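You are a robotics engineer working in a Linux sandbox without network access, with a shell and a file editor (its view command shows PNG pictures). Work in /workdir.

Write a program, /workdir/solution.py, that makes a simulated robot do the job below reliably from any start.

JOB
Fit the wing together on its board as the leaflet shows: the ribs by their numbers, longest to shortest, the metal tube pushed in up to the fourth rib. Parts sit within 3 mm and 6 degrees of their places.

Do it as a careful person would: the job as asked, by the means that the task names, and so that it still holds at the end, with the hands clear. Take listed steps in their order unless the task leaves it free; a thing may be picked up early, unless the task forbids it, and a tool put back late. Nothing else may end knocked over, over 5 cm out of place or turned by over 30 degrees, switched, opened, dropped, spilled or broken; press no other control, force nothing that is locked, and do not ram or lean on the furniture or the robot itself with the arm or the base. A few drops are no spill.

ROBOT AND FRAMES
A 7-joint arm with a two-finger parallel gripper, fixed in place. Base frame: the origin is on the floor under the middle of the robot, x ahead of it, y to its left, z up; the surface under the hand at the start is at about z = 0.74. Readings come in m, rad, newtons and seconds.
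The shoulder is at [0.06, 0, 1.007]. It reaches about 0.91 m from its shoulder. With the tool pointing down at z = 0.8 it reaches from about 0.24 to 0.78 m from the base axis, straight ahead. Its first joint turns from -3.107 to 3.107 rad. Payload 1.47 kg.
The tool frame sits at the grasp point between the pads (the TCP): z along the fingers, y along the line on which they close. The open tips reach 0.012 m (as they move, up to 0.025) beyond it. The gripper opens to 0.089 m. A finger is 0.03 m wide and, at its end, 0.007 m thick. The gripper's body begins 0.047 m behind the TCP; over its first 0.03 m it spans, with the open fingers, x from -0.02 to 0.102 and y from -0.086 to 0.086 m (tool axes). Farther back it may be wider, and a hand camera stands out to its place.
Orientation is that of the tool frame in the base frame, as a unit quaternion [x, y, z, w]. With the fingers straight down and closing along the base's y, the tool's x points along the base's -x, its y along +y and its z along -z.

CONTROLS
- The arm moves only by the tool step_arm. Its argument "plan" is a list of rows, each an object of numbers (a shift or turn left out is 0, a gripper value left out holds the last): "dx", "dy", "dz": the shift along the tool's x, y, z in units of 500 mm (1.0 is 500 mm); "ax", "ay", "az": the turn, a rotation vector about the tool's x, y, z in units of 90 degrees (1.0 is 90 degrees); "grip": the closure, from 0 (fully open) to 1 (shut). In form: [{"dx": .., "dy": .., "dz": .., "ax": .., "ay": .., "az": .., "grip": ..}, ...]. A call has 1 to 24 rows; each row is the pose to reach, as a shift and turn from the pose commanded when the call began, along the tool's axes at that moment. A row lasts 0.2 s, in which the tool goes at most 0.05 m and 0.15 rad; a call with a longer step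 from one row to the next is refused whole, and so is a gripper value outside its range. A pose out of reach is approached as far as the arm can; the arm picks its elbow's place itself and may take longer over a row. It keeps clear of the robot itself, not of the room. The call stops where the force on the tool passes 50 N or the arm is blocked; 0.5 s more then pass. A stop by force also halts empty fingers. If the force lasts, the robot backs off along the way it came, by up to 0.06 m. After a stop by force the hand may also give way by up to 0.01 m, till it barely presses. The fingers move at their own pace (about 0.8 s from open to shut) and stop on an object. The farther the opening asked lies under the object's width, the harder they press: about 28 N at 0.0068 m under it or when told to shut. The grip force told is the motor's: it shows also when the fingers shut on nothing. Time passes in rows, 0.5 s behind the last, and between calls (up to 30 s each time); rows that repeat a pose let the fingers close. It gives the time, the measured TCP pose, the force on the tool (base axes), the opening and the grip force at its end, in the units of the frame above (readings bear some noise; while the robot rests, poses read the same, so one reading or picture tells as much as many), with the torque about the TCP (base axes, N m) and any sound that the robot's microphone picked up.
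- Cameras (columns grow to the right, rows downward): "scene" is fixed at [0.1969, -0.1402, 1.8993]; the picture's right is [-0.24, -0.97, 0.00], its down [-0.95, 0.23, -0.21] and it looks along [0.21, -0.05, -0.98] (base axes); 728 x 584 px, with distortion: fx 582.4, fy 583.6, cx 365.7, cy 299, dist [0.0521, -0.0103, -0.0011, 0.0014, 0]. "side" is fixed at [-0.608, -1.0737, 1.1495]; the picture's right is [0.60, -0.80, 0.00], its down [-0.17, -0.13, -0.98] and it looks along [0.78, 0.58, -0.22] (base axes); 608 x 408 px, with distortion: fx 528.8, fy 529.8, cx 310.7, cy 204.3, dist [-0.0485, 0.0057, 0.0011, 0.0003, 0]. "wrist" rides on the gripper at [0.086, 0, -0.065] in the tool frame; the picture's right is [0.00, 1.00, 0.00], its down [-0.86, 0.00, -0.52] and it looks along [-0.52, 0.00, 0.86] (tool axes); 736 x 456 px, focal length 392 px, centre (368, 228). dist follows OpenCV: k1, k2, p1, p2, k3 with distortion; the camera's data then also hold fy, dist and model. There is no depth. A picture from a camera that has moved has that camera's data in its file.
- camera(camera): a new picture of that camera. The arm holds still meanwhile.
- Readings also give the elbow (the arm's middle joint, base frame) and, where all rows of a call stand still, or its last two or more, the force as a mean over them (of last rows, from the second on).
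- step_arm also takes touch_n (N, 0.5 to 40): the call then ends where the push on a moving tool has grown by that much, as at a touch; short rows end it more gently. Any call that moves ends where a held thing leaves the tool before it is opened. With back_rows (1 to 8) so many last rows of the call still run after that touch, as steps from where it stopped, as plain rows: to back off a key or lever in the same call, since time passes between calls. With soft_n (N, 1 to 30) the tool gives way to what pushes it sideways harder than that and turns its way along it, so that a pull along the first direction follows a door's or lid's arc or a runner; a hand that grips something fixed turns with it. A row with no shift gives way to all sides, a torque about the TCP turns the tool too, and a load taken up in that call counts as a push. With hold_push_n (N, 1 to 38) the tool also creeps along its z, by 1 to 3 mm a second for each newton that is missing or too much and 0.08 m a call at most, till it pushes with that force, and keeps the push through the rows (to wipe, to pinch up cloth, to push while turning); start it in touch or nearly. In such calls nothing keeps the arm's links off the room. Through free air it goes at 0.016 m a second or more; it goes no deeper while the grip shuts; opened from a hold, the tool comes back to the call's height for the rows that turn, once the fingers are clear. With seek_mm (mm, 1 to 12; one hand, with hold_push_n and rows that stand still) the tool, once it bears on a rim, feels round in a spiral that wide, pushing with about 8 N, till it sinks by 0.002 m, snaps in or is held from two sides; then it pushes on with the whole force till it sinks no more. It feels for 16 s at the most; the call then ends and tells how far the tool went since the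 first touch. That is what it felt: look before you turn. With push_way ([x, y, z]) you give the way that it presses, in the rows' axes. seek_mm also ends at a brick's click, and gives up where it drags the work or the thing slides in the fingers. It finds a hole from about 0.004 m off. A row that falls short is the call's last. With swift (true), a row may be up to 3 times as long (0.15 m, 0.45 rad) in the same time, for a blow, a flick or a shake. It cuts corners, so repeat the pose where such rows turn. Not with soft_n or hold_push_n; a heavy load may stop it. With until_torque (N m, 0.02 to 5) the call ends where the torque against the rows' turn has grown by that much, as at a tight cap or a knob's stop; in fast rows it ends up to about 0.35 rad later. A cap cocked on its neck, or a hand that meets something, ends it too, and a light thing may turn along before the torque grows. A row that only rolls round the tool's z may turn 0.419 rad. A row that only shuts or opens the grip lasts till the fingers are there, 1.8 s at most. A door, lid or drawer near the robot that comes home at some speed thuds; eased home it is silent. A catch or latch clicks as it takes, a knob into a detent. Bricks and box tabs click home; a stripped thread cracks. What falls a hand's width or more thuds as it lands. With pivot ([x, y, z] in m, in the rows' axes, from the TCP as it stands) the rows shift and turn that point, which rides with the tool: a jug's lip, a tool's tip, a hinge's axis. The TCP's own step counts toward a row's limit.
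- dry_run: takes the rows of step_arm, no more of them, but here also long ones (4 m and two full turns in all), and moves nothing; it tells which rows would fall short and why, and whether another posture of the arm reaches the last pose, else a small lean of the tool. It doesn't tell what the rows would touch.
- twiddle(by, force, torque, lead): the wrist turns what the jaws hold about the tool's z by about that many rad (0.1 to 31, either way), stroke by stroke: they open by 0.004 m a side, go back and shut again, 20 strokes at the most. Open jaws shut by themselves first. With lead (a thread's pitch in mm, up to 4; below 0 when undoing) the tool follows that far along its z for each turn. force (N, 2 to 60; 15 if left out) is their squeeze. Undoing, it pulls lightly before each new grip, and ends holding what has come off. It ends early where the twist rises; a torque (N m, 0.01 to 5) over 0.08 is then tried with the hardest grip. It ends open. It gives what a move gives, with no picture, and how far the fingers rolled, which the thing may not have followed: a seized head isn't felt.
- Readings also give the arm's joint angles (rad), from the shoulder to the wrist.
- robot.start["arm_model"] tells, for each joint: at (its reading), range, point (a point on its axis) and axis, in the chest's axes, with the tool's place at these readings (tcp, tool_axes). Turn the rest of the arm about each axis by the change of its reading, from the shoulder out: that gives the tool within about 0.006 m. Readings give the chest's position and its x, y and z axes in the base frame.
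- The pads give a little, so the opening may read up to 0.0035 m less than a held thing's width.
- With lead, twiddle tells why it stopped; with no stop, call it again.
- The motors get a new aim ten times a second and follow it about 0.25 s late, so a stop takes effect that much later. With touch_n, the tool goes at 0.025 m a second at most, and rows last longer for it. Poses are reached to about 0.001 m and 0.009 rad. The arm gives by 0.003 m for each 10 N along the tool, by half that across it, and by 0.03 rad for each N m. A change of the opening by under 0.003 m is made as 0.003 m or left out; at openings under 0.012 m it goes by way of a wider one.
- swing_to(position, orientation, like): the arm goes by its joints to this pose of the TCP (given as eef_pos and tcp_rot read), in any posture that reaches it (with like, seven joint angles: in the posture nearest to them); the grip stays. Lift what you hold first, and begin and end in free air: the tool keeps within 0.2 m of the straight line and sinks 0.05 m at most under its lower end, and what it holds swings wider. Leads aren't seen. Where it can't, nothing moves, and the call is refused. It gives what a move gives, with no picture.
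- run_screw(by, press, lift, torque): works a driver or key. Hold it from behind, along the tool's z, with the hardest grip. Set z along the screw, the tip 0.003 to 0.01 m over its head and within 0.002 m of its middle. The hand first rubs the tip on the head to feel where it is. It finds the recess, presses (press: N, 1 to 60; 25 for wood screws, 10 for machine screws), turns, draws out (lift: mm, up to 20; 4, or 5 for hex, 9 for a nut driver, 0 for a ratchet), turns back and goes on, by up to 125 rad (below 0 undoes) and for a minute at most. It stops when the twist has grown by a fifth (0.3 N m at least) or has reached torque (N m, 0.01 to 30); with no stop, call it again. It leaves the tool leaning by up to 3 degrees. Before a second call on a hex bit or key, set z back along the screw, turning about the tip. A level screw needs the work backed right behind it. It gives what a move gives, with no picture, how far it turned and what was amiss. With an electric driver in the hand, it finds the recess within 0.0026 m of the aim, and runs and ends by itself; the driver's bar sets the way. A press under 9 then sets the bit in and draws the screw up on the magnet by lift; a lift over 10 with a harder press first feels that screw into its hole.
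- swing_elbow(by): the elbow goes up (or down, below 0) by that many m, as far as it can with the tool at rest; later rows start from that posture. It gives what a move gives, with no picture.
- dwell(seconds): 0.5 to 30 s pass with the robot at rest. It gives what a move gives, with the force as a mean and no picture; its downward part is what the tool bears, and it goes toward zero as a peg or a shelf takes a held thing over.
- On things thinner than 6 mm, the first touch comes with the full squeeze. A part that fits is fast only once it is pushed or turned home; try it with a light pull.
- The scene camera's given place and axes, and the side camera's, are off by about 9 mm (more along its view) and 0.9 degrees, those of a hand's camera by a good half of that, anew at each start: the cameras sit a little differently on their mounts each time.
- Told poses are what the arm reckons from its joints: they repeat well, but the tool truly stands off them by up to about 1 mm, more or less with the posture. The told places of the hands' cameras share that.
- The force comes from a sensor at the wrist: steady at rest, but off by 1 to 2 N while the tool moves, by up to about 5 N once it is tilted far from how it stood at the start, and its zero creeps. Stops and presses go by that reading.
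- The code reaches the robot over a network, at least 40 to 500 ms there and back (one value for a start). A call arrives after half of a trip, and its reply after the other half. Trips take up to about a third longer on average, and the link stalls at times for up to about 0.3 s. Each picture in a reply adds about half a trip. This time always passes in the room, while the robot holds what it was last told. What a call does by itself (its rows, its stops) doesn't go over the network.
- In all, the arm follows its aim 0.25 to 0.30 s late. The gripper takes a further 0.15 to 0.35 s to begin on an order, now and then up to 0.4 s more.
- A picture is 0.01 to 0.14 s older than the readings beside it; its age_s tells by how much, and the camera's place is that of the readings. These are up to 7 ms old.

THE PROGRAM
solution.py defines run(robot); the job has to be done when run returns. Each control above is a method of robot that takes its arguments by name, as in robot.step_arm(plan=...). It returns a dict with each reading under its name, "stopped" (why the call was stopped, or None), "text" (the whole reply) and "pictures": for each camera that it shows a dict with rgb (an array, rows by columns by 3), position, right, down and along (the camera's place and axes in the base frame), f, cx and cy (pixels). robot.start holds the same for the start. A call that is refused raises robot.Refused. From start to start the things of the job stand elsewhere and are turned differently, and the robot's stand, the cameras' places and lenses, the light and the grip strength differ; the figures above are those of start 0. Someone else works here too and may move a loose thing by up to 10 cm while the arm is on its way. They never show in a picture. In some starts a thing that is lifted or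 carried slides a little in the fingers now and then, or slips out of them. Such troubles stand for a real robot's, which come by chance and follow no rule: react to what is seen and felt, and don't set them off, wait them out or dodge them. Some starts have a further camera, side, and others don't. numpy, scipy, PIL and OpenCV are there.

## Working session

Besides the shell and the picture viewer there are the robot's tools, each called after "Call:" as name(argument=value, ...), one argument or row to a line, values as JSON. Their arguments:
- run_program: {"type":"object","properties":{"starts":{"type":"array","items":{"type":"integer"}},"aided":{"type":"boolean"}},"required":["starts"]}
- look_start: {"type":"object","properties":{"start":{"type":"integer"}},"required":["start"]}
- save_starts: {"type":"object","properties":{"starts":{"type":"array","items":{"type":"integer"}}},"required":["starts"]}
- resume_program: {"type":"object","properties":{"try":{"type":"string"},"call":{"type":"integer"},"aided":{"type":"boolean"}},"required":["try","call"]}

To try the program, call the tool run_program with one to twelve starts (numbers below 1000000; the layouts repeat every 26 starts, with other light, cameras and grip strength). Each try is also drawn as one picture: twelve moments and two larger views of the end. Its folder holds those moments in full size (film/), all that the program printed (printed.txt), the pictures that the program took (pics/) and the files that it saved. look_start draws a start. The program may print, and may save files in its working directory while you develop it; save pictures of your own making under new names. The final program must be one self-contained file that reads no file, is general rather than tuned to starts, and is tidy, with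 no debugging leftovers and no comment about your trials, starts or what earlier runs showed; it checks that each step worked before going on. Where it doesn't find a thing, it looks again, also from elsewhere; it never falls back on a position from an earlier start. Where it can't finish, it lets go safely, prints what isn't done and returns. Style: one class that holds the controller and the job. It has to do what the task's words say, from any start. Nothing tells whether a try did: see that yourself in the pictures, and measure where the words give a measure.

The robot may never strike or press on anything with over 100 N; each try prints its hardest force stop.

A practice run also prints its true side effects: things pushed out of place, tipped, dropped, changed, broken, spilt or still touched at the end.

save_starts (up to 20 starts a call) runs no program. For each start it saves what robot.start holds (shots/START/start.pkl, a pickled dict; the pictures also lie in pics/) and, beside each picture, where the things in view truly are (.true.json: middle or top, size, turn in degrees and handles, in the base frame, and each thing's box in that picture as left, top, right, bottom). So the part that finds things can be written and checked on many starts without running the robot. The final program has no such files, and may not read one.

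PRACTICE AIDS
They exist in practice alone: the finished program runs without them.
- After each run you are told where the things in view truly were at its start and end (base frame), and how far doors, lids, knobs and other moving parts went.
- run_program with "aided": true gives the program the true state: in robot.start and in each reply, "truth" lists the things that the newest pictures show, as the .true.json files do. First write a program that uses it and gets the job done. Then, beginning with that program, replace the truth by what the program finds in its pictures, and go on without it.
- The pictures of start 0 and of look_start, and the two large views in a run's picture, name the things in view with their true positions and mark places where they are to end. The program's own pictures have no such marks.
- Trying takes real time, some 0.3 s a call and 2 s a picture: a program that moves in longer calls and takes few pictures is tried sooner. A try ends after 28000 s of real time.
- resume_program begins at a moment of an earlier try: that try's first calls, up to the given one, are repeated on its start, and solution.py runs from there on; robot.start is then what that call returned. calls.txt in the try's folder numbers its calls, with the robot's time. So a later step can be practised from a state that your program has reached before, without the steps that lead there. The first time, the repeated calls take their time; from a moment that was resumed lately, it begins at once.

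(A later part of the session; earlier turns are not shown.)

```bash
cd /workdir && sed -n 1,330p src/d_robot.py
```

```text
# ---------------------------------------------------------------- the job

def require(condition, trouble):
    if not condition:
        raise RuntimeError(trouble)


class WingBuilder:
    """Moves the arm, looks through the hand's camera and fits the parts."""

    def __init__(self, robot):
        self.robot = robot
        self.reply = robot.start
        self.aim = self.measured()
        self.parts = make_parts()
        self.blocks = jig_blocks(self.parts)
        self.jig = joined(self.blocks)
        self.lines = plan_lines()
        self.sheet = prism([(-210, -117.5), (210, -117.5), (210, 117.5), (-210, 117.5)], 2, -0.01, 0, 5)
        self.slab = moved(prism(box_outline(235, 20), 0, -210, 210, 50), pose(z=-20))
        self.gains = None           # white balance
        self.mount = np.eye(4)      # the camera's true pose, seen from its told pose
        self.board = None           # the board's latest pose
        self.bench = None           # the board's first pose, round which things are laid out
        self.rack = None            # the pose of the ribs' rack
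        self.rest_z = REST_Z        # height of the strips' rest, as the arm reckons it
        self.held = None            # pose of the part in the fingers, in the tool's frame

    # ------------------------------------------------------------ the arm

    def measured(self):
        matrix = np.eye(4)
        matrix[:3, :3] = Rotation.from_quat(self.reply['tcp_rot']).as_matrix()
        matrix[:3, 3] = np.array(self.reply['eef_pos']) * 1000
        return matrix

    def opening(self):
        return self.reply['opening'] * 1000

    def follow(self, poses, opening=None, **options):
        """Runs through the poses, one a row; returns whether the last was reached."""
        for first in range(0, len(poses), 24):
            batch = poses[first:first + 24]
            rows = []
            for target in batch:
                step = untwist(inverse(self.aim) @ target) / ([500] * 3 + [500 * np.pi] * 3)
                rows.append(dict(zip(('dx', 'dy', 'dz', 'ax', 'ay', 'az'), map(float, step))))
                if opening is not None:
                    rows[-1]['grip'] = float(np.clip(1 - opening / FULL_OPENING, 0, 1))
            self.reply = self.robot.step_arm(plan=rows, **options)
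            self.trace(batch[-1], options)  #DEV
            here = self.measured()
            if 'lies on the row' in self.reply['text']:
                self.aim = nearest_on_path([self.aim] + batch, here[:3, 3])
                return False
            if self.reply['stopped'] or 'out of reach' in self.reply['text']:
                self.aim = here
                return False
            self.aim = batch[-1]
        return True

    def move(self, *targets, opening=None, stride=45.0, **options):
        return self.follow(trail(self.aim, targets, stride), opening, **options)

    def set_opening(self, opening):
        self.follow([self.aim], opening)

    def swing(self, target):
        """Goes by the joints into the elbow-up posture, which also makes the commanded pose known exactly."""
        bearing = bearing_of(target[:3, 3])
        like = [bearing, -0.2, 0, 2.0, 0, 1.3, wrap(bearing - heading_of(target))]
        try:
            self.reply = self.robot.swing_to(position=list(target[:3, 3] / 1000), like=list(map(float, like)),
                                             orientation=list(Rotation.from_matrix(target[:3, :3]).as_quat()))
        except self.robot.Refused as error:
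            self.note('swing refused', error)  #DEV
            return False
        self.trace(target, 'swing')  #DEV
        self.aim = self.measured() if self.reply['stopped'] else target
        return not self.reply['stopped']

    def unwind(self):
        """Takes up the elbow-up posture in the free air before the shoulder."""
        self.swing(pose(*SHOULDER[:2], 1030, bearing_of(self.aim[:3, 3])) @ hand((340, 0, 0), 0))

    def hazard(self, tool, load=()):
        """A cost for a pose that strains the arm or brings hand or load near the leaflet or the arm's foot."""
        points = apply(tool, np.vstack([HAND, *load]))
        depth = 130 - np.linalg.norm(points[:, :2] - SHOULDER[:2], axis=1).min()
        if self.bench is not None:
            u, v, z = apply(inverse(self.bench), points).T
            depth = max(depth, np.min([270 - abs(u), v - 220 - 0.25 * z, 260 - z], 0).max())
        return 3 * strain(tool) + max(0.0, depth) / 3

    def easiest(self, options):
        """Of pairs of a cost and a pose, the pose for which cost and hazard are least."""
        return min(options, key=lambda option: option[0] + self.hazard(option[1]))[1]

    def route(self, target, height, load=(), stride=45):
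        """Poses up to a height and across to above the target, drawn back from the leaflet where need be."""
        start, end = (raised(tool, max(0.0, height - tool[2, 3])) for tool in (self.aim, target))
        back = np.zeros(3) if self.bench is None else -self.bench[:3, 1]
        options = []
        for first, second in product((0, 70, 140), repeat=2):
            poses = trail(self.aim, [start, shifted(start, first * back), shifted(end, second * back), end], stride)
            options.append(((first + second) / 70 + stride / 45 * sum(self.hazard(tool, load) for tool in poses), poses))
        return min(options, key=lambda option: option[0])[1]

    def travel(self, target, opening=None):
        """Brings the empty hand to a pose; returns whether it got there."""
        if self.aim[2, 3] < 830:
            self.move(raised(self.aim, 835 - self.aim[2, 3]))
        for _ in range(2):
            poses = self.route(target, CRUISE_Z)
            if not self.follow(poses, opening):
                self.move(raised(self.aim, 40))
            if np.linalg.norm(self.aim[:3, 3] - poses[-1][:3, 3]) < 150:
                self.swing(poses[-1])
                return self.aim is target or self.move(target)
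            self.unwind()
        return False

    # ------------------------------------------------------------ the camera

    def view_of(self, picture):
        if self.gains is None:
            self.gains = white_balance(picture['rgb'])
        gains = np.ones(3, np.float32) if self.gains is None else self.gains
        view = make_view(picture, self.measured()[:3, 3], self.opening(), gains)
        view.camera = view.camera @ self.mount
        view.seen = inverse(view.camera)
        view.free = view.board = view.clear = unhidden(view, self.mount)
        if self.board is not None:
            view.board = paint(view, self.sheet, view.seen @ self.board)
            slab, margin = paint(view, self.slab, view.seen @ self.board), np.ones((5, 5), np.uint8)
            view.clear = view.free & (cv2.dilate(slab, margin) <= cv2.erode(view.board, margin))
        return view

    def photo(self):
        self.reply = self.robot.dwell(seconds=0.5)
        picture = self.robot.camera(camera='wrist')['pictures']['wrist']
        self.keep(picture)  #DEV
        return self.view_of(picture)

    def look(self, tool, opening=FULL_OPENING):
        self.travel(tool, opening)
        return self.photo()

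    def look_down(self, point, distance):
        """A view of a point from above."""
        return self.look(self.easiest([
            (2 * abs(lean - CAMERA_TILT) + abs(turn), viewpoint(point, distance, bearing_of(point) + turn, lean))
            for lean in (0.2, 0.35, CAMERA_TILT, 0.7, 0.9) for turn in (0, 0.4, -0.4)]))

    def look_across(self, part, place, farther=0):
        """A view of a part's whole length, from the side."""
        middle, distance = apply(place, (0, 0, part.height / 2)), 150 + part.length / 4 + farther
        return self.look(self.easiest([
            (cost + 0.2 * abs(wrap(heading - heading_of(self.aim))), viewpoint(middle, distance, heading, lean))
            for heading in heading_of(place) + np.array([0.5, -0.5]) * np.pi
            for cost, lean in ((0, -0.1), (0.3, 0.05), (0.8, 0.2), (1.5, 1.05))]))

    # ------------------------------------------------------------ the board

    def board_marks(self, view, relation, reach):
        marks = line_marks(view, self.lines, relation, reach), outline_marks(view, self.jig, 'block', relation, reach)
        return [np.vstack(pair) for pair in zip(*marks)]

    def spot_board(self):
        """The board's rough pose and a view of it; looks round the table if it is not in sight."""
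        if self.bench is None:
            view = self.photo()
            self.unwind()
        else:
            view = self.look_down(self.bench[:3, 3], 400)
        for bearing in (None, 0.35, -0.3, 0.9, -0.9, 0.0, 1.5, -1.5):
            if bearing is not None:
                point = apply(pose(*SHOULDER[:2], BOARD_Z, bearing), (400, 0, 0))
                view = self.look(viewpoint(point, 420, bearing, 0.3))
            rough = match_blocks(view, self.blocks)
            if rough is not None:
                view = self.look(viewpoint(rough[:3, 3], 330, heading_of(rough) + np.pi / 2, 0.3))
                rough = match_blocks(view, self.blocks)
            if rough is not None:
                return rough, view
        raise RuntimeError('the board is nowhere to be seen')

    def find_board(self):
        """Finds the board; the first time, more views of it also tell how the camera sits on the hand."""
        first = self.bench is None
        rough, view = self.spot_board()
        views = [view]
        stations = ((-90, 190, 1, 0), (90, 170, 1, 0.1), (-110, 170, 0, 0), (110, 170, 0, 0), (120, 190, 2, 0), (-100, 170, 2, 0))
        for u, distance, turn, lean in stations if first else stations[:2]:
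            tool = viewpoint(apply(rough, (u, 0, 0)), distance, heading_of(rough) + turn * np.pi / 2, lean)
            require(self.travel(tool, FULL_OPENING), 'the hand does not get round the board')
            views.append(self.photo())

        def board_at(values):
            return rough @ twist([*values[6:9], 0, 0, values[9]])

        spreads = [10, 10, 10, 15, 15, 15] if first else [0.01] * 6
        values, count = adjust(views, lambda x: [inverse(view.camera @ twist(x[:6])) @ board_at(x) for view in views],
                               self.board_marks, spreads + [10, 10, 0.3, 20], (30, 20, 12, 6, 3, 2))
        self.note('calibrated', values.round(2), count)  #DEV
        require(count > (2500 if first else 300), 'the views of the board do not agree')
        self.mount, self.board = self.mount @ twist(values[:6]), board_at(values)
        self.bench = self.board if first else self.bench

    def board_in(self, view):
        """The board's pose as this view shows it, free of the arm's own errors; the board slides easily."""
        values, count = adjust([view], lambda x: [view.seen @ self.board @ twist(x)], self.board_marks,
                               [1, 1, 0.2, 0.5, 0.5, 2], (6, 3, 2))
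        board = self.board @ twist(values)
        count += len(outline_marks(view, self.sheet, 'sheet', view.seen @ board, 2)[0])
        self.note('board', values.round(2), count)  #DEV
        if count < 25:
            self.board = None
            raise RuntimeError('the board is not where it was')
        if count > 200:
            self.board = self.board @ twist(values * [1, 1, 0, 0, 0, 1])
        return board

    # ------------------------------------------------------------ finding the parts

    def locate(self, part):
        """Looks over the table until the part is found; returns the posture in which it lies."""
        side = -1 if part.kind in ('rib', 'tip') else 1
        points = [apply(self.bench, (side * u, v, -20)) for u, v in LOOKOUTS]
        if part.last_seen is None:
            ways = [self.survey_rack, self.search] if part.kind == 'rib' else [self.survey]
        else:
            points.insert(0, np.r_[part.last_seen, TABLE_Z])
            ways = [self.search, self.survey_rack] if part.kind == 'rib' else [self.search]
        for point in points:
            wide = self.look_down(point, 430)
            for way in ways:
                found = way(part, wide)
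                if found:
                    return found
        raise RuntimeError('it is nowhere to be seen')

    def surfaces(self, place):
        """The heights at which a part may lie at this place."""
        u, v, _ = apply(inverse(self.board), place[:3, 3])
        return [BOARD_Z] if abs(u) < 210 and abs(v) < 118 else [self.rest_z, self.rest_z + TABLE_Z - REST_Z]

    def guess(self, postures, wide):
        """Rough poses of the things in a wide view that may be a part in one of these postures, the likeliest first."""
        layers, bars, guesses = materials(wide), [], []
        taken = [(self.board @ other.place, other.length, 14) for other in self.parts if other.fitted]
        for material, length, width in sorted({(posture.material, *bar_size(posture)) for posture in postures}):
            racked = [(self.rack, 230, 60)] if material == 'rib' and length < 200 and self.rack is not None else []
            bars += [bar for bar in find_bars(wide, layers[material], length, width, 756, 0.35)[:8] if not any(
                overlap(bar, length, *other) for other in taken + racked + [(other, length, 14) for other in bars])]
        for bar in bars:
            scores = []
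            for posture in postures:
                place, _ = fit(posture, raised(bar, -3 - posture.height / 2), [wide], [6, 4, 3, 0.1, 15, 20])
                score = likeness(wide, layers[posture.material], posture.shape, place)
                scores.append(score + (score > 0.4 and right_wood(posture, wide, place)))
            if max(scores) > 0.4 and np.linalg.norm((bar[:3, 3] - SHOULDER)[:2]) < 880:
                guesses.append((max(scores), bar))
        self.note('guesses', [(round(float(score), 2), bar[:2, 3].round()) for score, bar in guesses])  #DEV
        return [bar for _, bar in sorted(guesses, key=lambda guess: -guess[0])]

    def survey(self, part, wide):
        """Looks closely at each thing that may be the part, lying as it was laid out; returns it, or None."""
        for bar in self.guess([part], wide):
            if part.kind == 'tip':
                close, surfaces = self.look_down(bar[:3, 3], 220), self.surfaces(bar)[-1:]
            else:
                close, surfaces = self.look_across(part, raised(bar, -7)), self.surfaces(bar)
            place = measure(part, bar, [wide, close], surfaces)
            score = likeness(close, materials(close)['rib' if part.kind == 'edge' else part.kind], part.shape, place)
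            self.note('measured', part.name, 0, show(place), round(score, 2), right_wood(part, close, place))  #DEV
            if score > {'edge': 0.72, 'carbon': 0.4}.get(part.kind, 0.5) and right_wood(part, close, place):
                part.pose = upright(part, place)
                if part.kind == 'edge' and abs(place[2, 3] - REST_Z) < 5 and part.pose[2, 0] == 0:
                    self.rest_z = place[2, 3]
                return part
        return None

    def search(self, part, wide):
        """As survey, for a part that may lie anyhow; returns the posture in which it is found, or None."""
        alike = [other for other in self.parts if not other.fitted and other.pose is None
                 and (other.kind == part.kind or {other.kind, part.kind} == {'spar', 'edge'})]
        bars, home = self.guess([part, *part.fallen], wide), raised(self.board @ part.place, part.height / 2)
        if np.linalg.norm(on_plane(wide, wide.centre[None], TABLE_Z)[0, :2] - home[:2, 3]) < 30:
            bars.append(home)
        for bar in bars:
            close, surfaces = self.look_across(part, raised(bar, -7)), self.surfaces(bar)
            above = self.look_down(bar[:3, 3], 250)
            found, place, share = identify(alike, bar, [above, close], surfaces + [surfaces[0] + 14])
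            self.note('identified', found.name, round(np.degrees(found.roll)), show(place), round(share, 2))  #DEV
            if found.name == part.name and share > 0.4 and place[2, 3] > TABLE_Z - 5:
                found = as_gripped(part, found, between_ends(close, found, place) if part.kind == 'carbon' else place)
                found.crowding = crowding(above, found, found.pose)
                return found
        return None

    def survey_rack(self, part, wide):
        """Finds the rack in a wide view and reads which rib stands where; returns the posture of this one, or None."""
        ribs = [rib for rib in self.parts if rib.kind == 'rib']
        for rack in find_bars(wide, materials(wide)['rib'], 212, 100, RACK_Z, 0.6)[:1]:
            rack = aligned(rack, pose(yaw=bearing_of(rack[:3, 3]) - np.pi / 2))
            views = [self.look(self.easiest([
                (2 * abs(lean - CAMERA_TILT), viewpoint(apply(rack, (x, -40, 0)), 260, heading_of(rack) + np.pi / 2, lean))
                for lean in (0.35, CAMERA_TILT, 0.7)])) for x in (-30, 30)]
            rack, layers = fit_rack(views, rack)
            if self.rack is None:
                for rib, place in read_rack(views, layers, rack, ribs):
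                    self.note('in rack', rib.name, show(place))  #DEV
                    rib.pose, self.rack = place, aligned(rack, place @ pose(yaw=-np.pi / 2))
                return part if part.pose is not None else None
            rack, others = aligned(rack, self.rack), [rib for rib in ribs if rib.pose is not None]
            for rib in others:
                rib.pose = rack @ inverse(self.rack) @ rib.pose
            self.rack, place = rack, find_stray(views, layers, rack, part, others)
            if place is not None:
                gap = min([abs(apply(inverse(place), rib.pose[:3, 3])[1]) for rib in others] + [26])
                shift = apply(inverse(rack), place[:3, 3])[1]
                self.note('stray', show(place), round(gap, 1), round(shift, 1))  #DEV
                found = part if gap > 17 and abs(shift) < 25 and len(part.blocked) < 2 else posture_of(part, 0.0)
                found.pose = upright(found, place)
                found.crowding = {} if found is part else crowding(views[0], found, found.pose)
                return found
        return None
```

```bash
cd /workdir && sed -n 331,644p src/d_robot.py; cat off2.py lg.py sub.py mkresume.py; tail -12 solution.py
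```

```text
    # ------------------------------------------------------------ taking a part

    def goal(self, part, spot):
        """Where a part is to go; a strip that is laid crosswise gets the end with the fingers toward the robot."""
        return self.board @ part.place @ pose(yaw=np.pi * (part.crosswise and spot < 0))

    def plan_grip(self, part):
        """The tool's pose in the part's frame, its pose for taking it, and the width that it closes on."""
        on_table = part.pose[2, 3] < RACK_Z - 1.5 and part.kind != 'rib'
        rolls = (0, 0.05, 0.1) + ((0.2, 0.3) if on_table or part.kind == 'tube' else ())
        if part.width > 20:
            rolls = (0,)
        leans = (0, 0.17, 0.35, 0.5, 0.65) if part.kind == 'rib' else (0, 0.17, -0.15, 0.35, -0.3)
        ways = (0, np.pi) if part.kind in ('carbon', 'tube') else (0,)
        work = joined([self.sheet, self.jig] + [moved(other.body, other.place) for other in self.parts if other.fitted])
        work = apply(self.board, work.samples[:, 0])
        work = work[(abs(apply(inverse(part.pose), work)) < [part.length / 2 + 25, part.width / 2 + 20, 60]).all(1)]
        options = []
        for spot, turn, lean in product(part.spots, (0, np.pi), leans):
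            middle, width, tips = section(part, spot)
            corner = 15 * abs(np.sin(lean))
            tips = max(tips, corner - 3) if part.kind == 'tube' else tips + corner - (corner > 5) * (tips > 3) * 2
            grip = hand((spot, middle, tips), turn, lean) @ pose(z=-fingertip(width))
            cost = part.spots[spot] + 4 * abs(lean) + (lean < 0) + self.hazard(self.goal(part, spot) @ grip)
            cost += 1.5 * (part.kind == 'rib' and turn > 0) + 0.5 * (40 < abs(spot) < 86 and not on_table)
            for way, roll, sign in product(ways, rolls, (1, -1)):
                place = part.pose @ pose(yaw=way)
                tool = place @ pose(z=max(tips, 0) + 3 * roll) @ pose(roll=sign * roll) @ pose(z=-max(tips, 0)) @ grip
                room = 15 * part.crowding.get(-spot if way else spot, 0) + intrusion(tool, width, work)
                room += 3 * sum(np.linalg.norm(tool[:2, 3] - point) < 16 for point in part.blocked)
                options.append((cost + 12 * roll + room + self.hazard(tool), grip, tool, place, width))
        cost, grip, tool, part.pose, width = min(options, key=lambda option: option[0])
        self.note('grip', round(cost, 2), show(grip), show(tool), round(width, 1))  #DEV
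        return grip, inverse(part.pose) @ tool, width

    def holding(self, width=None):
        """Whether the fingers hold something, or something of this width."""
        return (self.reply['grasp_force'] > 10 and self.opening() > 2.5
                and (width is None or -3 < self.opening() - width < 1.5))

    def pick(self, part):
        """Checks the part's pose from just above it, grips it and lifts it."""
        grip, reach, width = self.plan_grip(part)
        point = apply(part.pose, (0 if part.kind == 'rib' else grip[0, 3], 0, part.height))
        view = self.look(aimed(part.pose @ reach, point, 160), width + (5.5 if part.blocked else 9))
        ends = 3 if part.kind in ('rib', 'tip') else 0.01
        place, count = fit(part, part.pose, [view], [ends, 3, ends / 2, 0.01, 0.01, 20])
        self.note('hover', untwist(inverse(part.pose) @ place).round(1), count)  #DEV
        part.pose = None
        require(count >= 15, 'it is no longer where it was seen')
        tool = place @ reach
        require(self.move(place @ pose(z=28) @ reach), 'the hand did not get to it')
        self.move(tool, stride=4, touch_n=5)
        short = self.measured()[2, 3] - tool[2, 3]
        if short < 3:
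            self.set_opening(0)
        if short >= 3 or not self.holding(None if part.roll else width):
            part.blocked.append(tool[:2, 3])
            raise RuntimeError('the fingers did not get round it')
        slip = untwist(reach @ inverse(self.measured()) @ place)
        self.held = inverse(grip) @ twist(slip * [1, 0, 1, 0, 1, 0])
        self.lift(part, place, view)

    def lift(self, part, place, view):
        """Lifts the held part; a strip whose rest comes along is set down again and peeled off, one end first."""
        start = self.aim
        self.move(raised(start, 30), stride=8)
        for side in (1, -1, None):
            require(self.holding(), 'it slipped out of the fingers')
            if part.length < 300 or not clings(view, self.photo(), place, 30):
                return
            require(side, 'it is wedged in its rest')
            self.move(start, stride=4, touch_n=4)
            pivot = place @ pose(inverse(self.held)[0, 3] + 70 * side)
            self.move(*[pivot @ pose(pitch=side * angle) @ inverse(pivot) @ start for angle in np.linspace(0.01, 0.08, 8)])
            self.move(raised(self.aim, 10), raised(start, 30), stride=3)

    def stand_up(self, fallen, part):
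        """Points the hand upward and lets a fallen part tip over onto the lower pad; returns the posture then held."""
        if abs(inverse(self.held)[0, 3] - part.balance) > 12 or abs(np.sin(fallen.roll)) < 0.99 or not self.holding(fallen.width):
            return fallen
        side, bearing = np.sign(fallen.roll), bearing_of(self.board[:3, 3])
        start = pose(*SHOULDER[:2], 880, bearing) @ pose(280, yaw=side * np.pi / 2)
        self.carry(fallen, start)

        def tilt(degrees):
            return self.follow([start @ pose(z=272, roll=-side * angle) @ pose(z=-272) @ inverse(self.held)
                                for angle in np.radians(degrees)])

        require(tilt(np.arange(6, 97, 6)), 'it could not be stood up')
        balance = 90 + np.degrees(np.arctan2(fallen.height, fallen.width))
        for peak in (balance + 3, balance + 6):
            self.set_opening(np.hypot(fallen.width, fallen.height) + 3)
            tilt(96 + (peak - 96) * np.array([0.3, 0.6, 0.85, 1, 1, 1, 0.7, 0.3, 0]))
            self.set_opening(0)
            self.photo()  #DEV
            self.note('tipped', round(peak), round(self.opening(), 1))  #DEV
            if not self.holding(fallen.width):
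                break
        tilt(np.arange(90, -1, -6))
        if not self.holding(part.width):
            return fallen
        self.held = self.held @ pose(z=fallen.height)
        return part

    # ------------------------------------------------------------ fitting a part

    def carry(self, part, place):
        """Brings the part that is held to a pose, gently and close over the work."""
        tool = place @ inverse(self.held)
        load = [apply(self.held, np.outer(np.linspace(-0.5, 0.5, 7), (part.length, 0, 0)))]
        height = BOARD_Z + (24 if part.kind in ('spar', 'edge') else 35) + tool[2, 3] - place[2, 3]
        poses = self.route(tool, height, load, 30)
        arrived = self.follow(poses + path(poses[-1], tool, 20))
        require(self.holding(), 'it slipped out of the fingers')
        require(arrived, 'the hand did not get to the board')

    def sight(self, part):
        """Measures the board and the held part in one picture; returns the tool's pose that fits the part."""
        view = self.photo()
        require(self.holding(), 'it slipped out of the fingers')
        board = self.board_in(view)
        ends = 2 if part.kind in ('rib', 'tip') else 0.01
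        place, count = fit(part, view.tool @ self.held, [view], [ends, 0.5, 0.01, 0.01, 0.01, 3])
        self.note('in hand', untwist(inverse(view.tool @ self.held) @ place).round(2), count)  #DEV
        if count > 25:
            self.held = inverse(view.tool) @ place
        return board @ part.place @ inverse(self.held)

    def lower(self, tool):
        """Goes down from above a pose until something is touched; returns by how much the hand stays above it."""
        self.move(raised(self.aim, max(0.0, tool[2, 3] + 17 - self.aim[2, 3])), raised(tool, 17), stride=10)
        self.move(raised(tool, -3), stride=1.5, touch_n=5)
        self.note('lowered', untwist(inverse(tool) @ self.measured()).round(1))  #DEV
        return self.measured()[2, 3] - tool[2, 3]

    def seat(self, part, feel):
        """Sets the held part into its place; with feel, tries along its length where it stays high."""
        self.carry(part, raised(self.board @ part.place, 24))
        along = (self.board @ part.place)[:3, 0]
        tool = shifted(self.sight(part), 0.4 * (part.kind == 'tip') * self.board[:3, 0])
        enough = {'spar': 1.6, 'edge': 2.8, 'rib': 4.5, 'carbon': 6, 'tip': 12.5}[part.kind]
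        heights = {}
        for shift in (0, 0.7, -0.7, 0.01, 1.4, -1.4, 2.6, -2.6):
            heights[shift] = self.lower(shifted(tool, shift * along))
            require(self.holding(), 'it slipped out of the fingers')
            if heights[shift] < enough or not feel:
                break
        else:
            self.lower(shifted(tool, min(heights, key=lambda shift: heights[shift] + 0.3 * abs(shift)) * along))
        self.let_go()

    def turn_over(self, fallen):
        """Lays a fallen strip across the spars, its held end rolled so far that it tips onto its underside."""
        spot = inverse(self.held)[0, 3]
        level = self.goal(fallen, spot)
        place = level @ resting(fallen.body, -TIPPING * np.sign(fallen.roll) * (abs(spot) > 100))
        self.carry(fallen, raised(level, 32))
        require(self.move(raised(place, 26) @ inverse(self.held)), 'the hand did not get to the board')
        self.photo()  #DEV
        self.move(place @ inverse(self.held), stride=2, touch_n=2)
        self.set_opening(self.opening() + 9)
        self.held = None
        self.move(self.aim @ pose(z=-25), stride=4)

    def let_go(self):
        self.set_opening(np.clip(self.opening() + 8, 12, FULL_OPENING))
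        self.held = None
        self.move(raised(self.aim, 45), stride=12)

    def press(self, part, point):
        """Pushes the part down with the shut fingers; returns by how much its top then stands too high."""
        top = self.board @ part.place @ pose(*point)
        tool = self.easiest([(0.1 * abs(wrap(heading_of(top) + turn - heading_of(self.aim))),
                              top @ hand((0, 0, fingertip(0)), turn)) for turn in (0, np.pi)])
        self.follow(self.route(raised(tool, 30), tool[2, 3] + 30), 0)
        self.set_opening(0)
        self.move(raised(tool, 15))
        self.move(raised(tool, -3), stride=1.5, touch_n=8)
        height = self.measured()[2, 3] - tool[2, 3]
        self.note('pressed', round(height, 1))  #DEV
        self.move(raised(tool, 45), stride=12)
        return height

    def thread(self, part):
        """Feeds the held tube through the ribs' holes as far as the fingers can go, slowly where it meets a rib."""
        def tool_at(back):
            return self.board @ part.place @ pose(-back, side, up + 0.4) @ inverse(self.held)

        last = 64 + inverse(self.held)[0, 3]
        legs = [(face + step, stride) for face in (132, 88, 44) for step, stride in ((4, 2.5), (-5, 0.5))]
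        legs = [leg for leg in legs if leg[0] > last] + [(last, 0.7)]
        self.carry(part, self.board @ part.place @ pose(-140, 0, 15))
        for side, up in ((0, 0), (0, 1.4), (0, -1.4), (1.2, 0.7), (-1.2, 0.7), (1.2, -0.7), (-1.2, -0.7), (0, 2.8), (0, -2.8)):
            self.move(tool_at(140), stride=6)
            all(self.move(tool_at(back), stride=stride, touch_n=2) for back, stride in legs)
            self.note('poked', side, up, apply(inverse(self.board @ part.place), (self.measured() @ self.held)[:3, 3]).round(1))  #DEV
            require(self.holding(), 'it slipped out of the fingers')
            if np.linalg.norm((self.measured() - tool_at(last))[:3, 3]) < 4:
                return self.let_go()
            self.move(tool_at(140), stride=5)
        raise RuntimeError('it does not go through the holes')

    def push_home(self, part, force):
        """Pushes the tube in with the shut fingers; returns whether it comes to a stop where it should."""
        self.board_in(self.look_down((self.board @ part.place)[:3, 3], 240))
        end = self.board @ part.place @ pose(-part.length / 2 - 15, 0, -3)
        tool = self.easiest([(0.1 * abs(wrap(heading_of(end) + turn - heading_of(self.aim))),
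                              end @ hand((0, 0, fingertip(0)), turn)) for turn in (0, np.pi)])
        along = end[:3, 0]
        self.travel(raised(shifted(tool, -62 * along), 30), 0)
        self.set_opening(0)
        self.move(shifted(tool, -62 * along), stride=4, touch_n=4)
        if self.move(shifted(tool, -4 * along), stride=2.5, touch_n=force):
            self.move(shifted(tool, 4 * along), stride=0.4, touch_n=force)
        short = (tool[:3, 3] - self.measured()[:3, 3]) @ along
        self.note('pushed', round(short, 1))  #DEV
        self.move(shifted(self.aim, -6 * along))
        self.move(raised(self.aim, 50), stride=12)
        return abs(short) < 2.2

    def shows_home(self, part, farther):
        """Whether a picture shows the part in its place."""
        home = self.board @ part.place
        if part.length > 300:
            view = self.look_across(part, home, farther)
        elif part.kind == 'rib':
            point = apply(home, (0, -70 - farther, 10))
            view = self.look(self.easiest([(0.5 * turn, viewpoint(point, 170 + farther, heading_of(home) + turn, 0.1))
                                           for turn in (0, np.pi)]))
        else:
            view = self.look_down(home[:3, 3], 200 + farther)
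        home = self.board_in(view) @ part.place
        guesses = [home, home @ pose(yaw=np.pi)] if part.kind == 'spar' else [home]
        spreads = [3, 3, 1, 0.01, 0.01, 20] if part.kind == 'tip' else [0.05, 0.3, 3, 0.01, 20, 3]
        place, count = max((fit(part, guess, [view], spreads) for guess in guesses), key=lambda option: option[1])
        if part.kind == 'carbon':
            place = between_ends(view, part, home)
        error = np.linalg.norm(apply(place, part.body.corners) - apply(home, part.body.corners), axis=1).max()
        self.note('inspected', part.name, untwist(inverse(home) @ place).round(1), count, round(error, 1))  #DEV
        return count > 40 and error < 2.3

    def inspect(self, part):
        """Whether the part is in its place; a picture that says no gets a second opinion."""
        return any(self.shows_home(part, farther) for farther in (0, 40))

    def install(self, part):
        """One attempt at a part, from finding it to checking it in its place."""
        found = self.locate(part) if part.pose is None else part
        part.last_seen = found.pose[:2, 3]
        self.pick(found)
        part.last_seen = (self.board @ part.place)[:2, 3]
        if part.kind == 'tube':
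            self.thread(part)
            require(any(self.push_home(part, force) for force in (2, 3, 5)), 'it did not go home')
            return
        if found.crosswise:
            self.turn_over(found)
            raise RuntimeError('it had fallen over and is laid down again')
        held = self.stand_up(found, part) if found.roll else found
        self.seat(held, feel=found is part)
        require(not held.roll, 'it still lies on its side')
        points = {'tip': [(8, -3)], 'carbon': [(-88, 0), (88, 0)]}.get(part.kind, [])
        heights = [self.press(part, (*point, part.height)) for point in points]
        require(all(abs(height) < 2.3 for height in heights) and self.inspect(part), 'it does not sit in its place')

    # ------------------------------------------------------------ the whole job

    def free_hand(self):
        """Lets go after a trouble; a part that is still held is first set down."""
        if self.held is not None and self.holding():
            self.move(raised(self.aim, TABLE_Z + 20 - self.aim[2, 3]), stride=3, touch_n=4)
        self.let_go()

    def complete(self, part):
        """Tries until the part is in its place."""
        for _ in range(ATTEMPTS):
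            self.note('=====', part.name)  #DEV
            try:
                if self.board is None:
                    self.find_board()
                self.install(part)
                part.fitted = True
                return
            except (RuntimeError, self.robot.Refused) as trouble:
                print(f'{part.name}: {trouble}')
                self.trouble(part, trouble)  #DEV
                if self.held is not None or part.last_seen is None:
                    part.last_seen = self.aim[:2, 3]
                self.free_hand()
        raise RuntimeError(f'the {part.name} could not be fitted')

    def review(self):
        """Looks again at the parts that later ones can jolt out of place, and fits those anew that have moved."""
        for part in self.parts:
            if part.fitted and part.kind in ('edge', 'tip') and not self.inspect(part):
                print(f'{part.name}: it has left its place')
                part.fitted, part.last_seen = False, (self.board @ part.place)[:2, 3]
                if part.kind == 'edge':
                    part.spots = {44 * bay: abs(bay) / 4 for bay in range(-2, 3)}
                self.complete(part)

    def work(self):
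        try:
            for part in self.parts:
                self.complete(part)
                if part.name in ('rib 8', 'tube'):
                    self.review()
        except (RuntimeError, self.robot.Refused) as trouble:
            print(f'Stopped: {trouble}.')
        self.move(raised(self.aim, max(0.0, 950 - self.aim[2, 3])), opening=FULL_OPENING)
        missing = [part.name for part in self.parts if not part.fitted]
        print('Not done: ' + ', '.join(missing) if missing else 'The wing is assembled.')
import pickle,numpy as np,cv2,time,glob,os,json
np.set_printoptions(suppress=True, linewidth=220, precision=2)
exec(''.join(open(f'/workdir/src/{n}.py').read() for n in ('a_geometry','b_vision','c_find')))
def raw(run,n): return pickle.load(open(f'/workdir/runs/{run}/p{n}.pkl','rb'))
def tile(ims,cols,name,scale=1):
    h,w=ims[0].shape[:2]; rows=(len(ims)+cols-1)//cols
    out=np.zeros((rows*h,cols*w,3),np.uint8)
    for i,im in enumerate(ims): out[i//cols*h:i//cols*h+im.shape[0],i%cols*w:i%cols*w+im.shape[1]]=im[:h,:w] if im.ndim==3 else im[:h,:w,None]
    if scale!=1: out=cv2.resize(out,None,fx=scale,fy=scale,interpolation=cv2.INTER_AREA)
    cv2.imwrite(f'/workdir/v/{name}.png',out[...,::-1])
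def pics(run,ns,name,cols=2,scale=1):
    ims=[]
    for n in ns:
        im=np.array(raw(run,n)['picture']['rgb']).copy(); cv2.putText(im,str(n),(10,30),0,1,(255,0,0),2); ims.append(im)
    tile(ims,cols,name,scale)
PARTS=make_parts(); SHEET=prism(box_outline(235,.1),0,-210,210,50)
SLAB=prism([(-117.5,-20),(117.5,-20),(117.5,0),(-117.5,0)],0,-210,210,50)
STARTS=[0,1,4,5,8,13,20,21,22,24,32,16]
def load(run,n,ref=None):
    r=raw(run,n); q=r if ref is None else raw(run,ref)
    v=make_view(r['picture'],r['position'],r['opening'],q['gains']); v.free=unhidden(v,q['mount']); v.camera=v.camera@q['mount']; v.seen=inverse(v.camera)
    v.board=paint(v,SHEET,v.seen@q['board']); v.B=q['board']; v.clear=v.free&~(cv2.dilate(paint(v,SLAB,v.seen@q['board']),np.ones((5,5),np.uint8))>cv2.erode(v.board,np.ones((5,5),np.uint8))); v.rgb=np.array(r['picture']['rgb']); v.raw=r; v.name=f'{run[4:]}/{n}'
    return v
def truths(run,ns):
    out={}
    for n in ns:
        for t in raw(run,n)['truth'] or []:
            name={'joiner tube':'tube','wing tip block':'tip block'}.get(t['name'],t['name']); yaw=np.radians(t['yaw'])
            if name=='plywood rib': name='rib %d'%round((156-t['size'][1]*1000)/6+1); yaw+=np.pi/2
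            if name=='tip block': yaw+=np.pi/2
            h=[p.height for p in PARTS if p.name==name]
            out[name]=pose(t['centre'][0]*1000,t['centre'][1]*1000,t['centre'][2]*1000-(h[0]/2 if h else 0),yaw)
    return out
LINES=plan_lines(); JIG=joined(jig_blocks(PARTS))
RIM=prism([(-210,-117.5),(210,-117.5),(210,117.5),(-210,117.5)],2,-0.01,0,5)
def picno(run,pat):
    out=[];n=0
    for l in open(f'/workdir/runs/{run}/log.txt'):
        if '#pic' in l: n=int(l.split()[1])
        if pat in l: out.append(n)
    return out
import sys,re
# lg.py run t0 t1 [v]
run,t0,t1=sys.argv[1],float(sys.argv[2]),float(sys.argv[3]); verbose=len(sys.argv)>4; t=0; pic=0
for l in open(f'/workdir/runs/{run}/log.txt'):
    m=re.match(r'\[(\d+)\]|   ~([\d.]+)',l)
    if m: t=float(m.group(1) or m.group(2))
    if '#pic' in l: pic=l.split()[1]
    if t0<=t<=t1:
        l=re.sub(r' +',' ',l.rstrip()).replace('[ ','[').replace('array','').replace("stopped in row",'STOP').replace('the force on the tool changed by as much as was asked; the commanded pose now lies on the row','touch').replace("{'touch_n': ",'{')
        if l.startswith(' #'): continue
        if l.startswith(' ~'):
            if verbose: print(re.sub(r' M\[[^\]]*\]','',l)[:200])
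        else: print(l[:170],f'p{pic}')
def sub(f,a,b):
    f='/workdir/src/'+f+'.py'; s=open(f).read(); assert s.count(a)==1,(f,a,s.count(a)); open(f,'w').write(s.replace(a,b))
import sys,pickle,base64,os
os.system('sh /workdir/build.sh')
r=pickle.load(open(f'/workdir/runs/{sys.argv[1]}/p{sys.argv[2]}.pkl','rb')); r.pop('picture'); r['count']=int(sys.argv[3])
open('/workdir/solution.py','a').write(f"\nSTATE = {base64.b64encode(pickle.dumps(r))!r}\n")
            d.install = some
        if DROPS:
            rng = np.random.default_rng(zlib.crc32(repr(robot.start['eef_pos']).encode()))
            d.drops = {name: round(float(rng.uniform(0.05, 0.95)), 2) for name in DROPS(rng)}
            print('drops', d.drops)
        EXPERIMENT(d) if EXPERIMENT else d.work()
    except Enough as e:
        print(e)
    except Exception:
        traceback.print_exc()
LIMIT = 12
DROPS = lambda rng: ['leading edge', 'trailing edge', 'main spar', 'rear spar', '', '', ''][rng.integers(7):][:1] + [f'rib {rng.integers(1, 9)}', ['carbon spar', 'tip block', 'tube'][rng.integers(3)]]
```

```bash
cd /workdir && ls runs | tail -30; cat t40.py; for r in runs/026_*; do echo $r; grep -h -E "poked|pushed" $r/log.txt; done
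```

```text
020_start75
020_start76
021_start27
022_start27
023_start16
024_start16
025_start30
025_start31
025_start33
025_start34
025_start35
025_start36
025_start37
025_start38
025_start39
025_start42
025_start57
025_start62
026_start0
026_start1
026_start11
026_start12
026_start13
026_start2
026_start3
026_start4
026_start5
026_start6
026_start8
026_start9
from off2 import *
C=PARTS[12]
runs=[os.path.basename(r) for r in sorted(glob.glob('runs/0*_start*')) if r[5:8] in ('020','025','026')]
for run in runs:
    c=picno(run,'pushed')
    if not c: continue
    v=load(run,c[0]); home=v.B@C.place
    p,cnt=fit(C,home,[v],[0.05,0.3,3,0.01,20,3])
    print(run[1:3],run[9:],apply(inverse(home),between_ends(v,C,home)[:3,3])[0].round(1),cnt,end=' | ')
runs/026_start0
runs/026_start1
runs/026_start11
runs/026_start12
[1140] poked 0 0 [-35.4   0.6   0.1]
[1167] pushed -1.2
runs/026_start13
[801] poked 0 0 [-31.2  -0.2   0.5]
[812] poked 0 1.4 [-129.3    0.2    2.6]
[838] poked 0 -1.4 [-31.6  -0.   -0.4]
[849] poked 1.2 0.7 [-129.5    0.6    2. ]
[856] poked -1.2 0.7 [-130.7   -2.1    1.3]
[882] poked 1.2 -0.7 [-31.2   1.1   0.4]
[893] poked -1.2 -0.7 [-130.8   -1.9    0.7]
[900] poked 0 2.8 [-129.5   -0.7    4.4]
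[909] poked 0 -2.8 [-123.3   -0.2   -1.7]
[1341] poked 0 0 [-36.   -0.    0.5]
[1371] pushed -0.9
runs/026_start2
runs/026_start3
[954] poked 0 0 [-35.6  -0.4   1. ]
[983] pushed -1.4
runs/026_start4
[956] poked 0 0 [-129.2    0.4    0.9]
[963] poked 0 1.4 [-129.7    0.2    2.4]
[989] poked 0 -1.4 [-36.6  -0.1  -1.1]
[1020] pushed -1.5
runs/026_start5
runs/026_start6
[1008] poked 0 0 [-129.9    0.4    1.2]
[1032] poked 0 1.4 [-35.7   0.6   1.9]
[1061] pushed -1.2
runs/026_start8
[896] poked 0 0 [-36.1  -0.4   0.1]
[926] pushed -1.7
runs/026_start9
```

```bash
cd /workdir && for r in runs/020_* runs/017_*; do echo $r $(grep -h -E "poked|pushed" $r/log.txt | cut -d' ' -f2- | tr -s ' ' | tr '\n' '|' | cut -c1-260); done; ls runs/026_start3
```

```text
runs/020_start26 poked 0 0 [-35.5 -0. 0.1]|pushed -1.0|
runs/020_start27 poked 0 0 [-36.5 -0.4 -0.1]|pushed -1.3|
runs/020_start28 poked 0 0 [-36.4 0.2 0.3]|pushed -1.3|
runs/020_start29 poked 0 0 [-36.6 0.2 1.3]|pushed -1.0|
runs/020_start44 poked 0 0 [-35.6 -0.2 0. ]|pushed -1.5|
runs/020_start57
runs/020_start58 poked 0 0 [-35.8 0.7 0.4]|pushed -1.3|
runs/020_start59 poked 0 0 [-35.3 0.2 0.5]|pushed -1.7|
runs/020_start62
runs/020_start74 poked 0 0 [-32.3 -0. 0.7]|pushed -1.9|
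runs/020_start75 poked 0 0 [-36.6 0.2 -0.1]|pushed -1.2|
runs/020_start76 poked 0 0 [-36.4 0.3 0.1]|pushed -0.9|
runs/017_start14 poked 0 0 [-33.3 -0.2 -0.3]|pushed -1.3|
runs/017_start15 poked 0 0 [-34.2 -0.1 -0.4]|pushed -2.2|
runs/017_start16
runs/017_start17 poked 0 0 [-34.1 -0.1 -0.4]|pushed -1.6|
runs/017_start18 poked 0 0 [-128.8 -0.5 0.5]|poked 0 1.2 [-33.3 0. 1.5]|pushed -4.1|
runs/017_start19 poked 0 0 [-34.1 0. -0.3]|pushed -1.9|
runs/017_start20 poked 0 0 [-33.8 0. 0. ]|pushed -2.4|
runs/017_start21 poked 0 0 [-34. 0.6 -0.2]|pushed -1.4|
runs/017_start22
runs/017_start23 poked 0 0 [-129.4 0.2 0.7]|poked 0 1.2 [-35.5 0.5 1. ]|pushed -2.9|
runs/017_start24 poked 0 0 [-131.2 0. 0.5]|poked 0 1.2 [-129.2 0.1 1.1]|poked 0 -1.2 [-127.7 -0.3 -1.3]|poked 1.2 0 [-127. 1.4 0.3]|poked -1.2 0 [-126.4 -0.5 0.6]|poked 0 2.4 [-125.8 0.4 3.2]|poked 0 -2.4 [-125.3 -0. -1.5]|poked 0 3.6 [-122.7 0.6 3.4]|poked 0 -3.6 [-120.8 0.3
runs/017_start51 poked 0 0 [-34.2 0.1 0.1]|pushed -1.8|
calls.txt
film
film.png
log.txt
p1.pkl
p10.pkl
p100.pkl
p101.pkl
p102.pkl
p103.pkl
p104.pkl
p105.pkl
p106.pkl
p107.pkl
p108.pkl
p109.pkl
p11.pkl
p110.pkl
p12.pkl
p13.pkl
p14.pkl
p15.pkl
p16.pkl
p17.pkl
p18.pkl
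p19.pkl
p2.pkl
p20.pkl
p21.pkl
p22.pkl
p23.pkl
p24.pkl
p25.pkl
p26.pkl
p27.pkl
p28.pkl
p29.pkl
p3.pkl
p30.pkl
p31.pkl
p32.pkl
p33.pkl
p34.pkl
p35.pkl
p36.pkl
p37.pkl
p38.pkl
p39.pkl
p4.pkl
p40.pkl
p41.pkl
p42.pkl
p43.pkl
p44.pkl
p45.pkl
p46.pkl
p47.pkl
p48.pkl
p49.pkl
p5.pkl
p50.pkl
p51.pkl
p52.pkl
p53.pkl
p54.pkl
p55.pkl
p56.pkl
p57.pkl
p58.pkl
p59.pkl
p6.pkl
p60.pkl
p61.pkl
p62.pkl
p63.pkl
p64.pkl
p65.pkl
p66.pkl
p67.pkl
p68.pkl
p69.pkl
p7.pkl
p70.pkl
p71.pkl
p72.pkl
p73.pkl
p74.pkl
p75.pkl
p76.pkl
p77.pkl
p78.pkl
p79.pkl
p8.pkl
p80.pkl
p81.pkl
p82.pkl
p83.pkl
p84.pkl
p85.pkl
p86.pkl
p87.pkl
p88.pkl
p89.pkl
p9.pkl
p90.pkl
p91.pkl
p92.pkl
p93.pkl
p94.pkl
p95.pkl
p96.pkl
p97.pkl
p98.pkl
p99.pkl
pics
printed.txt
solution.py
```

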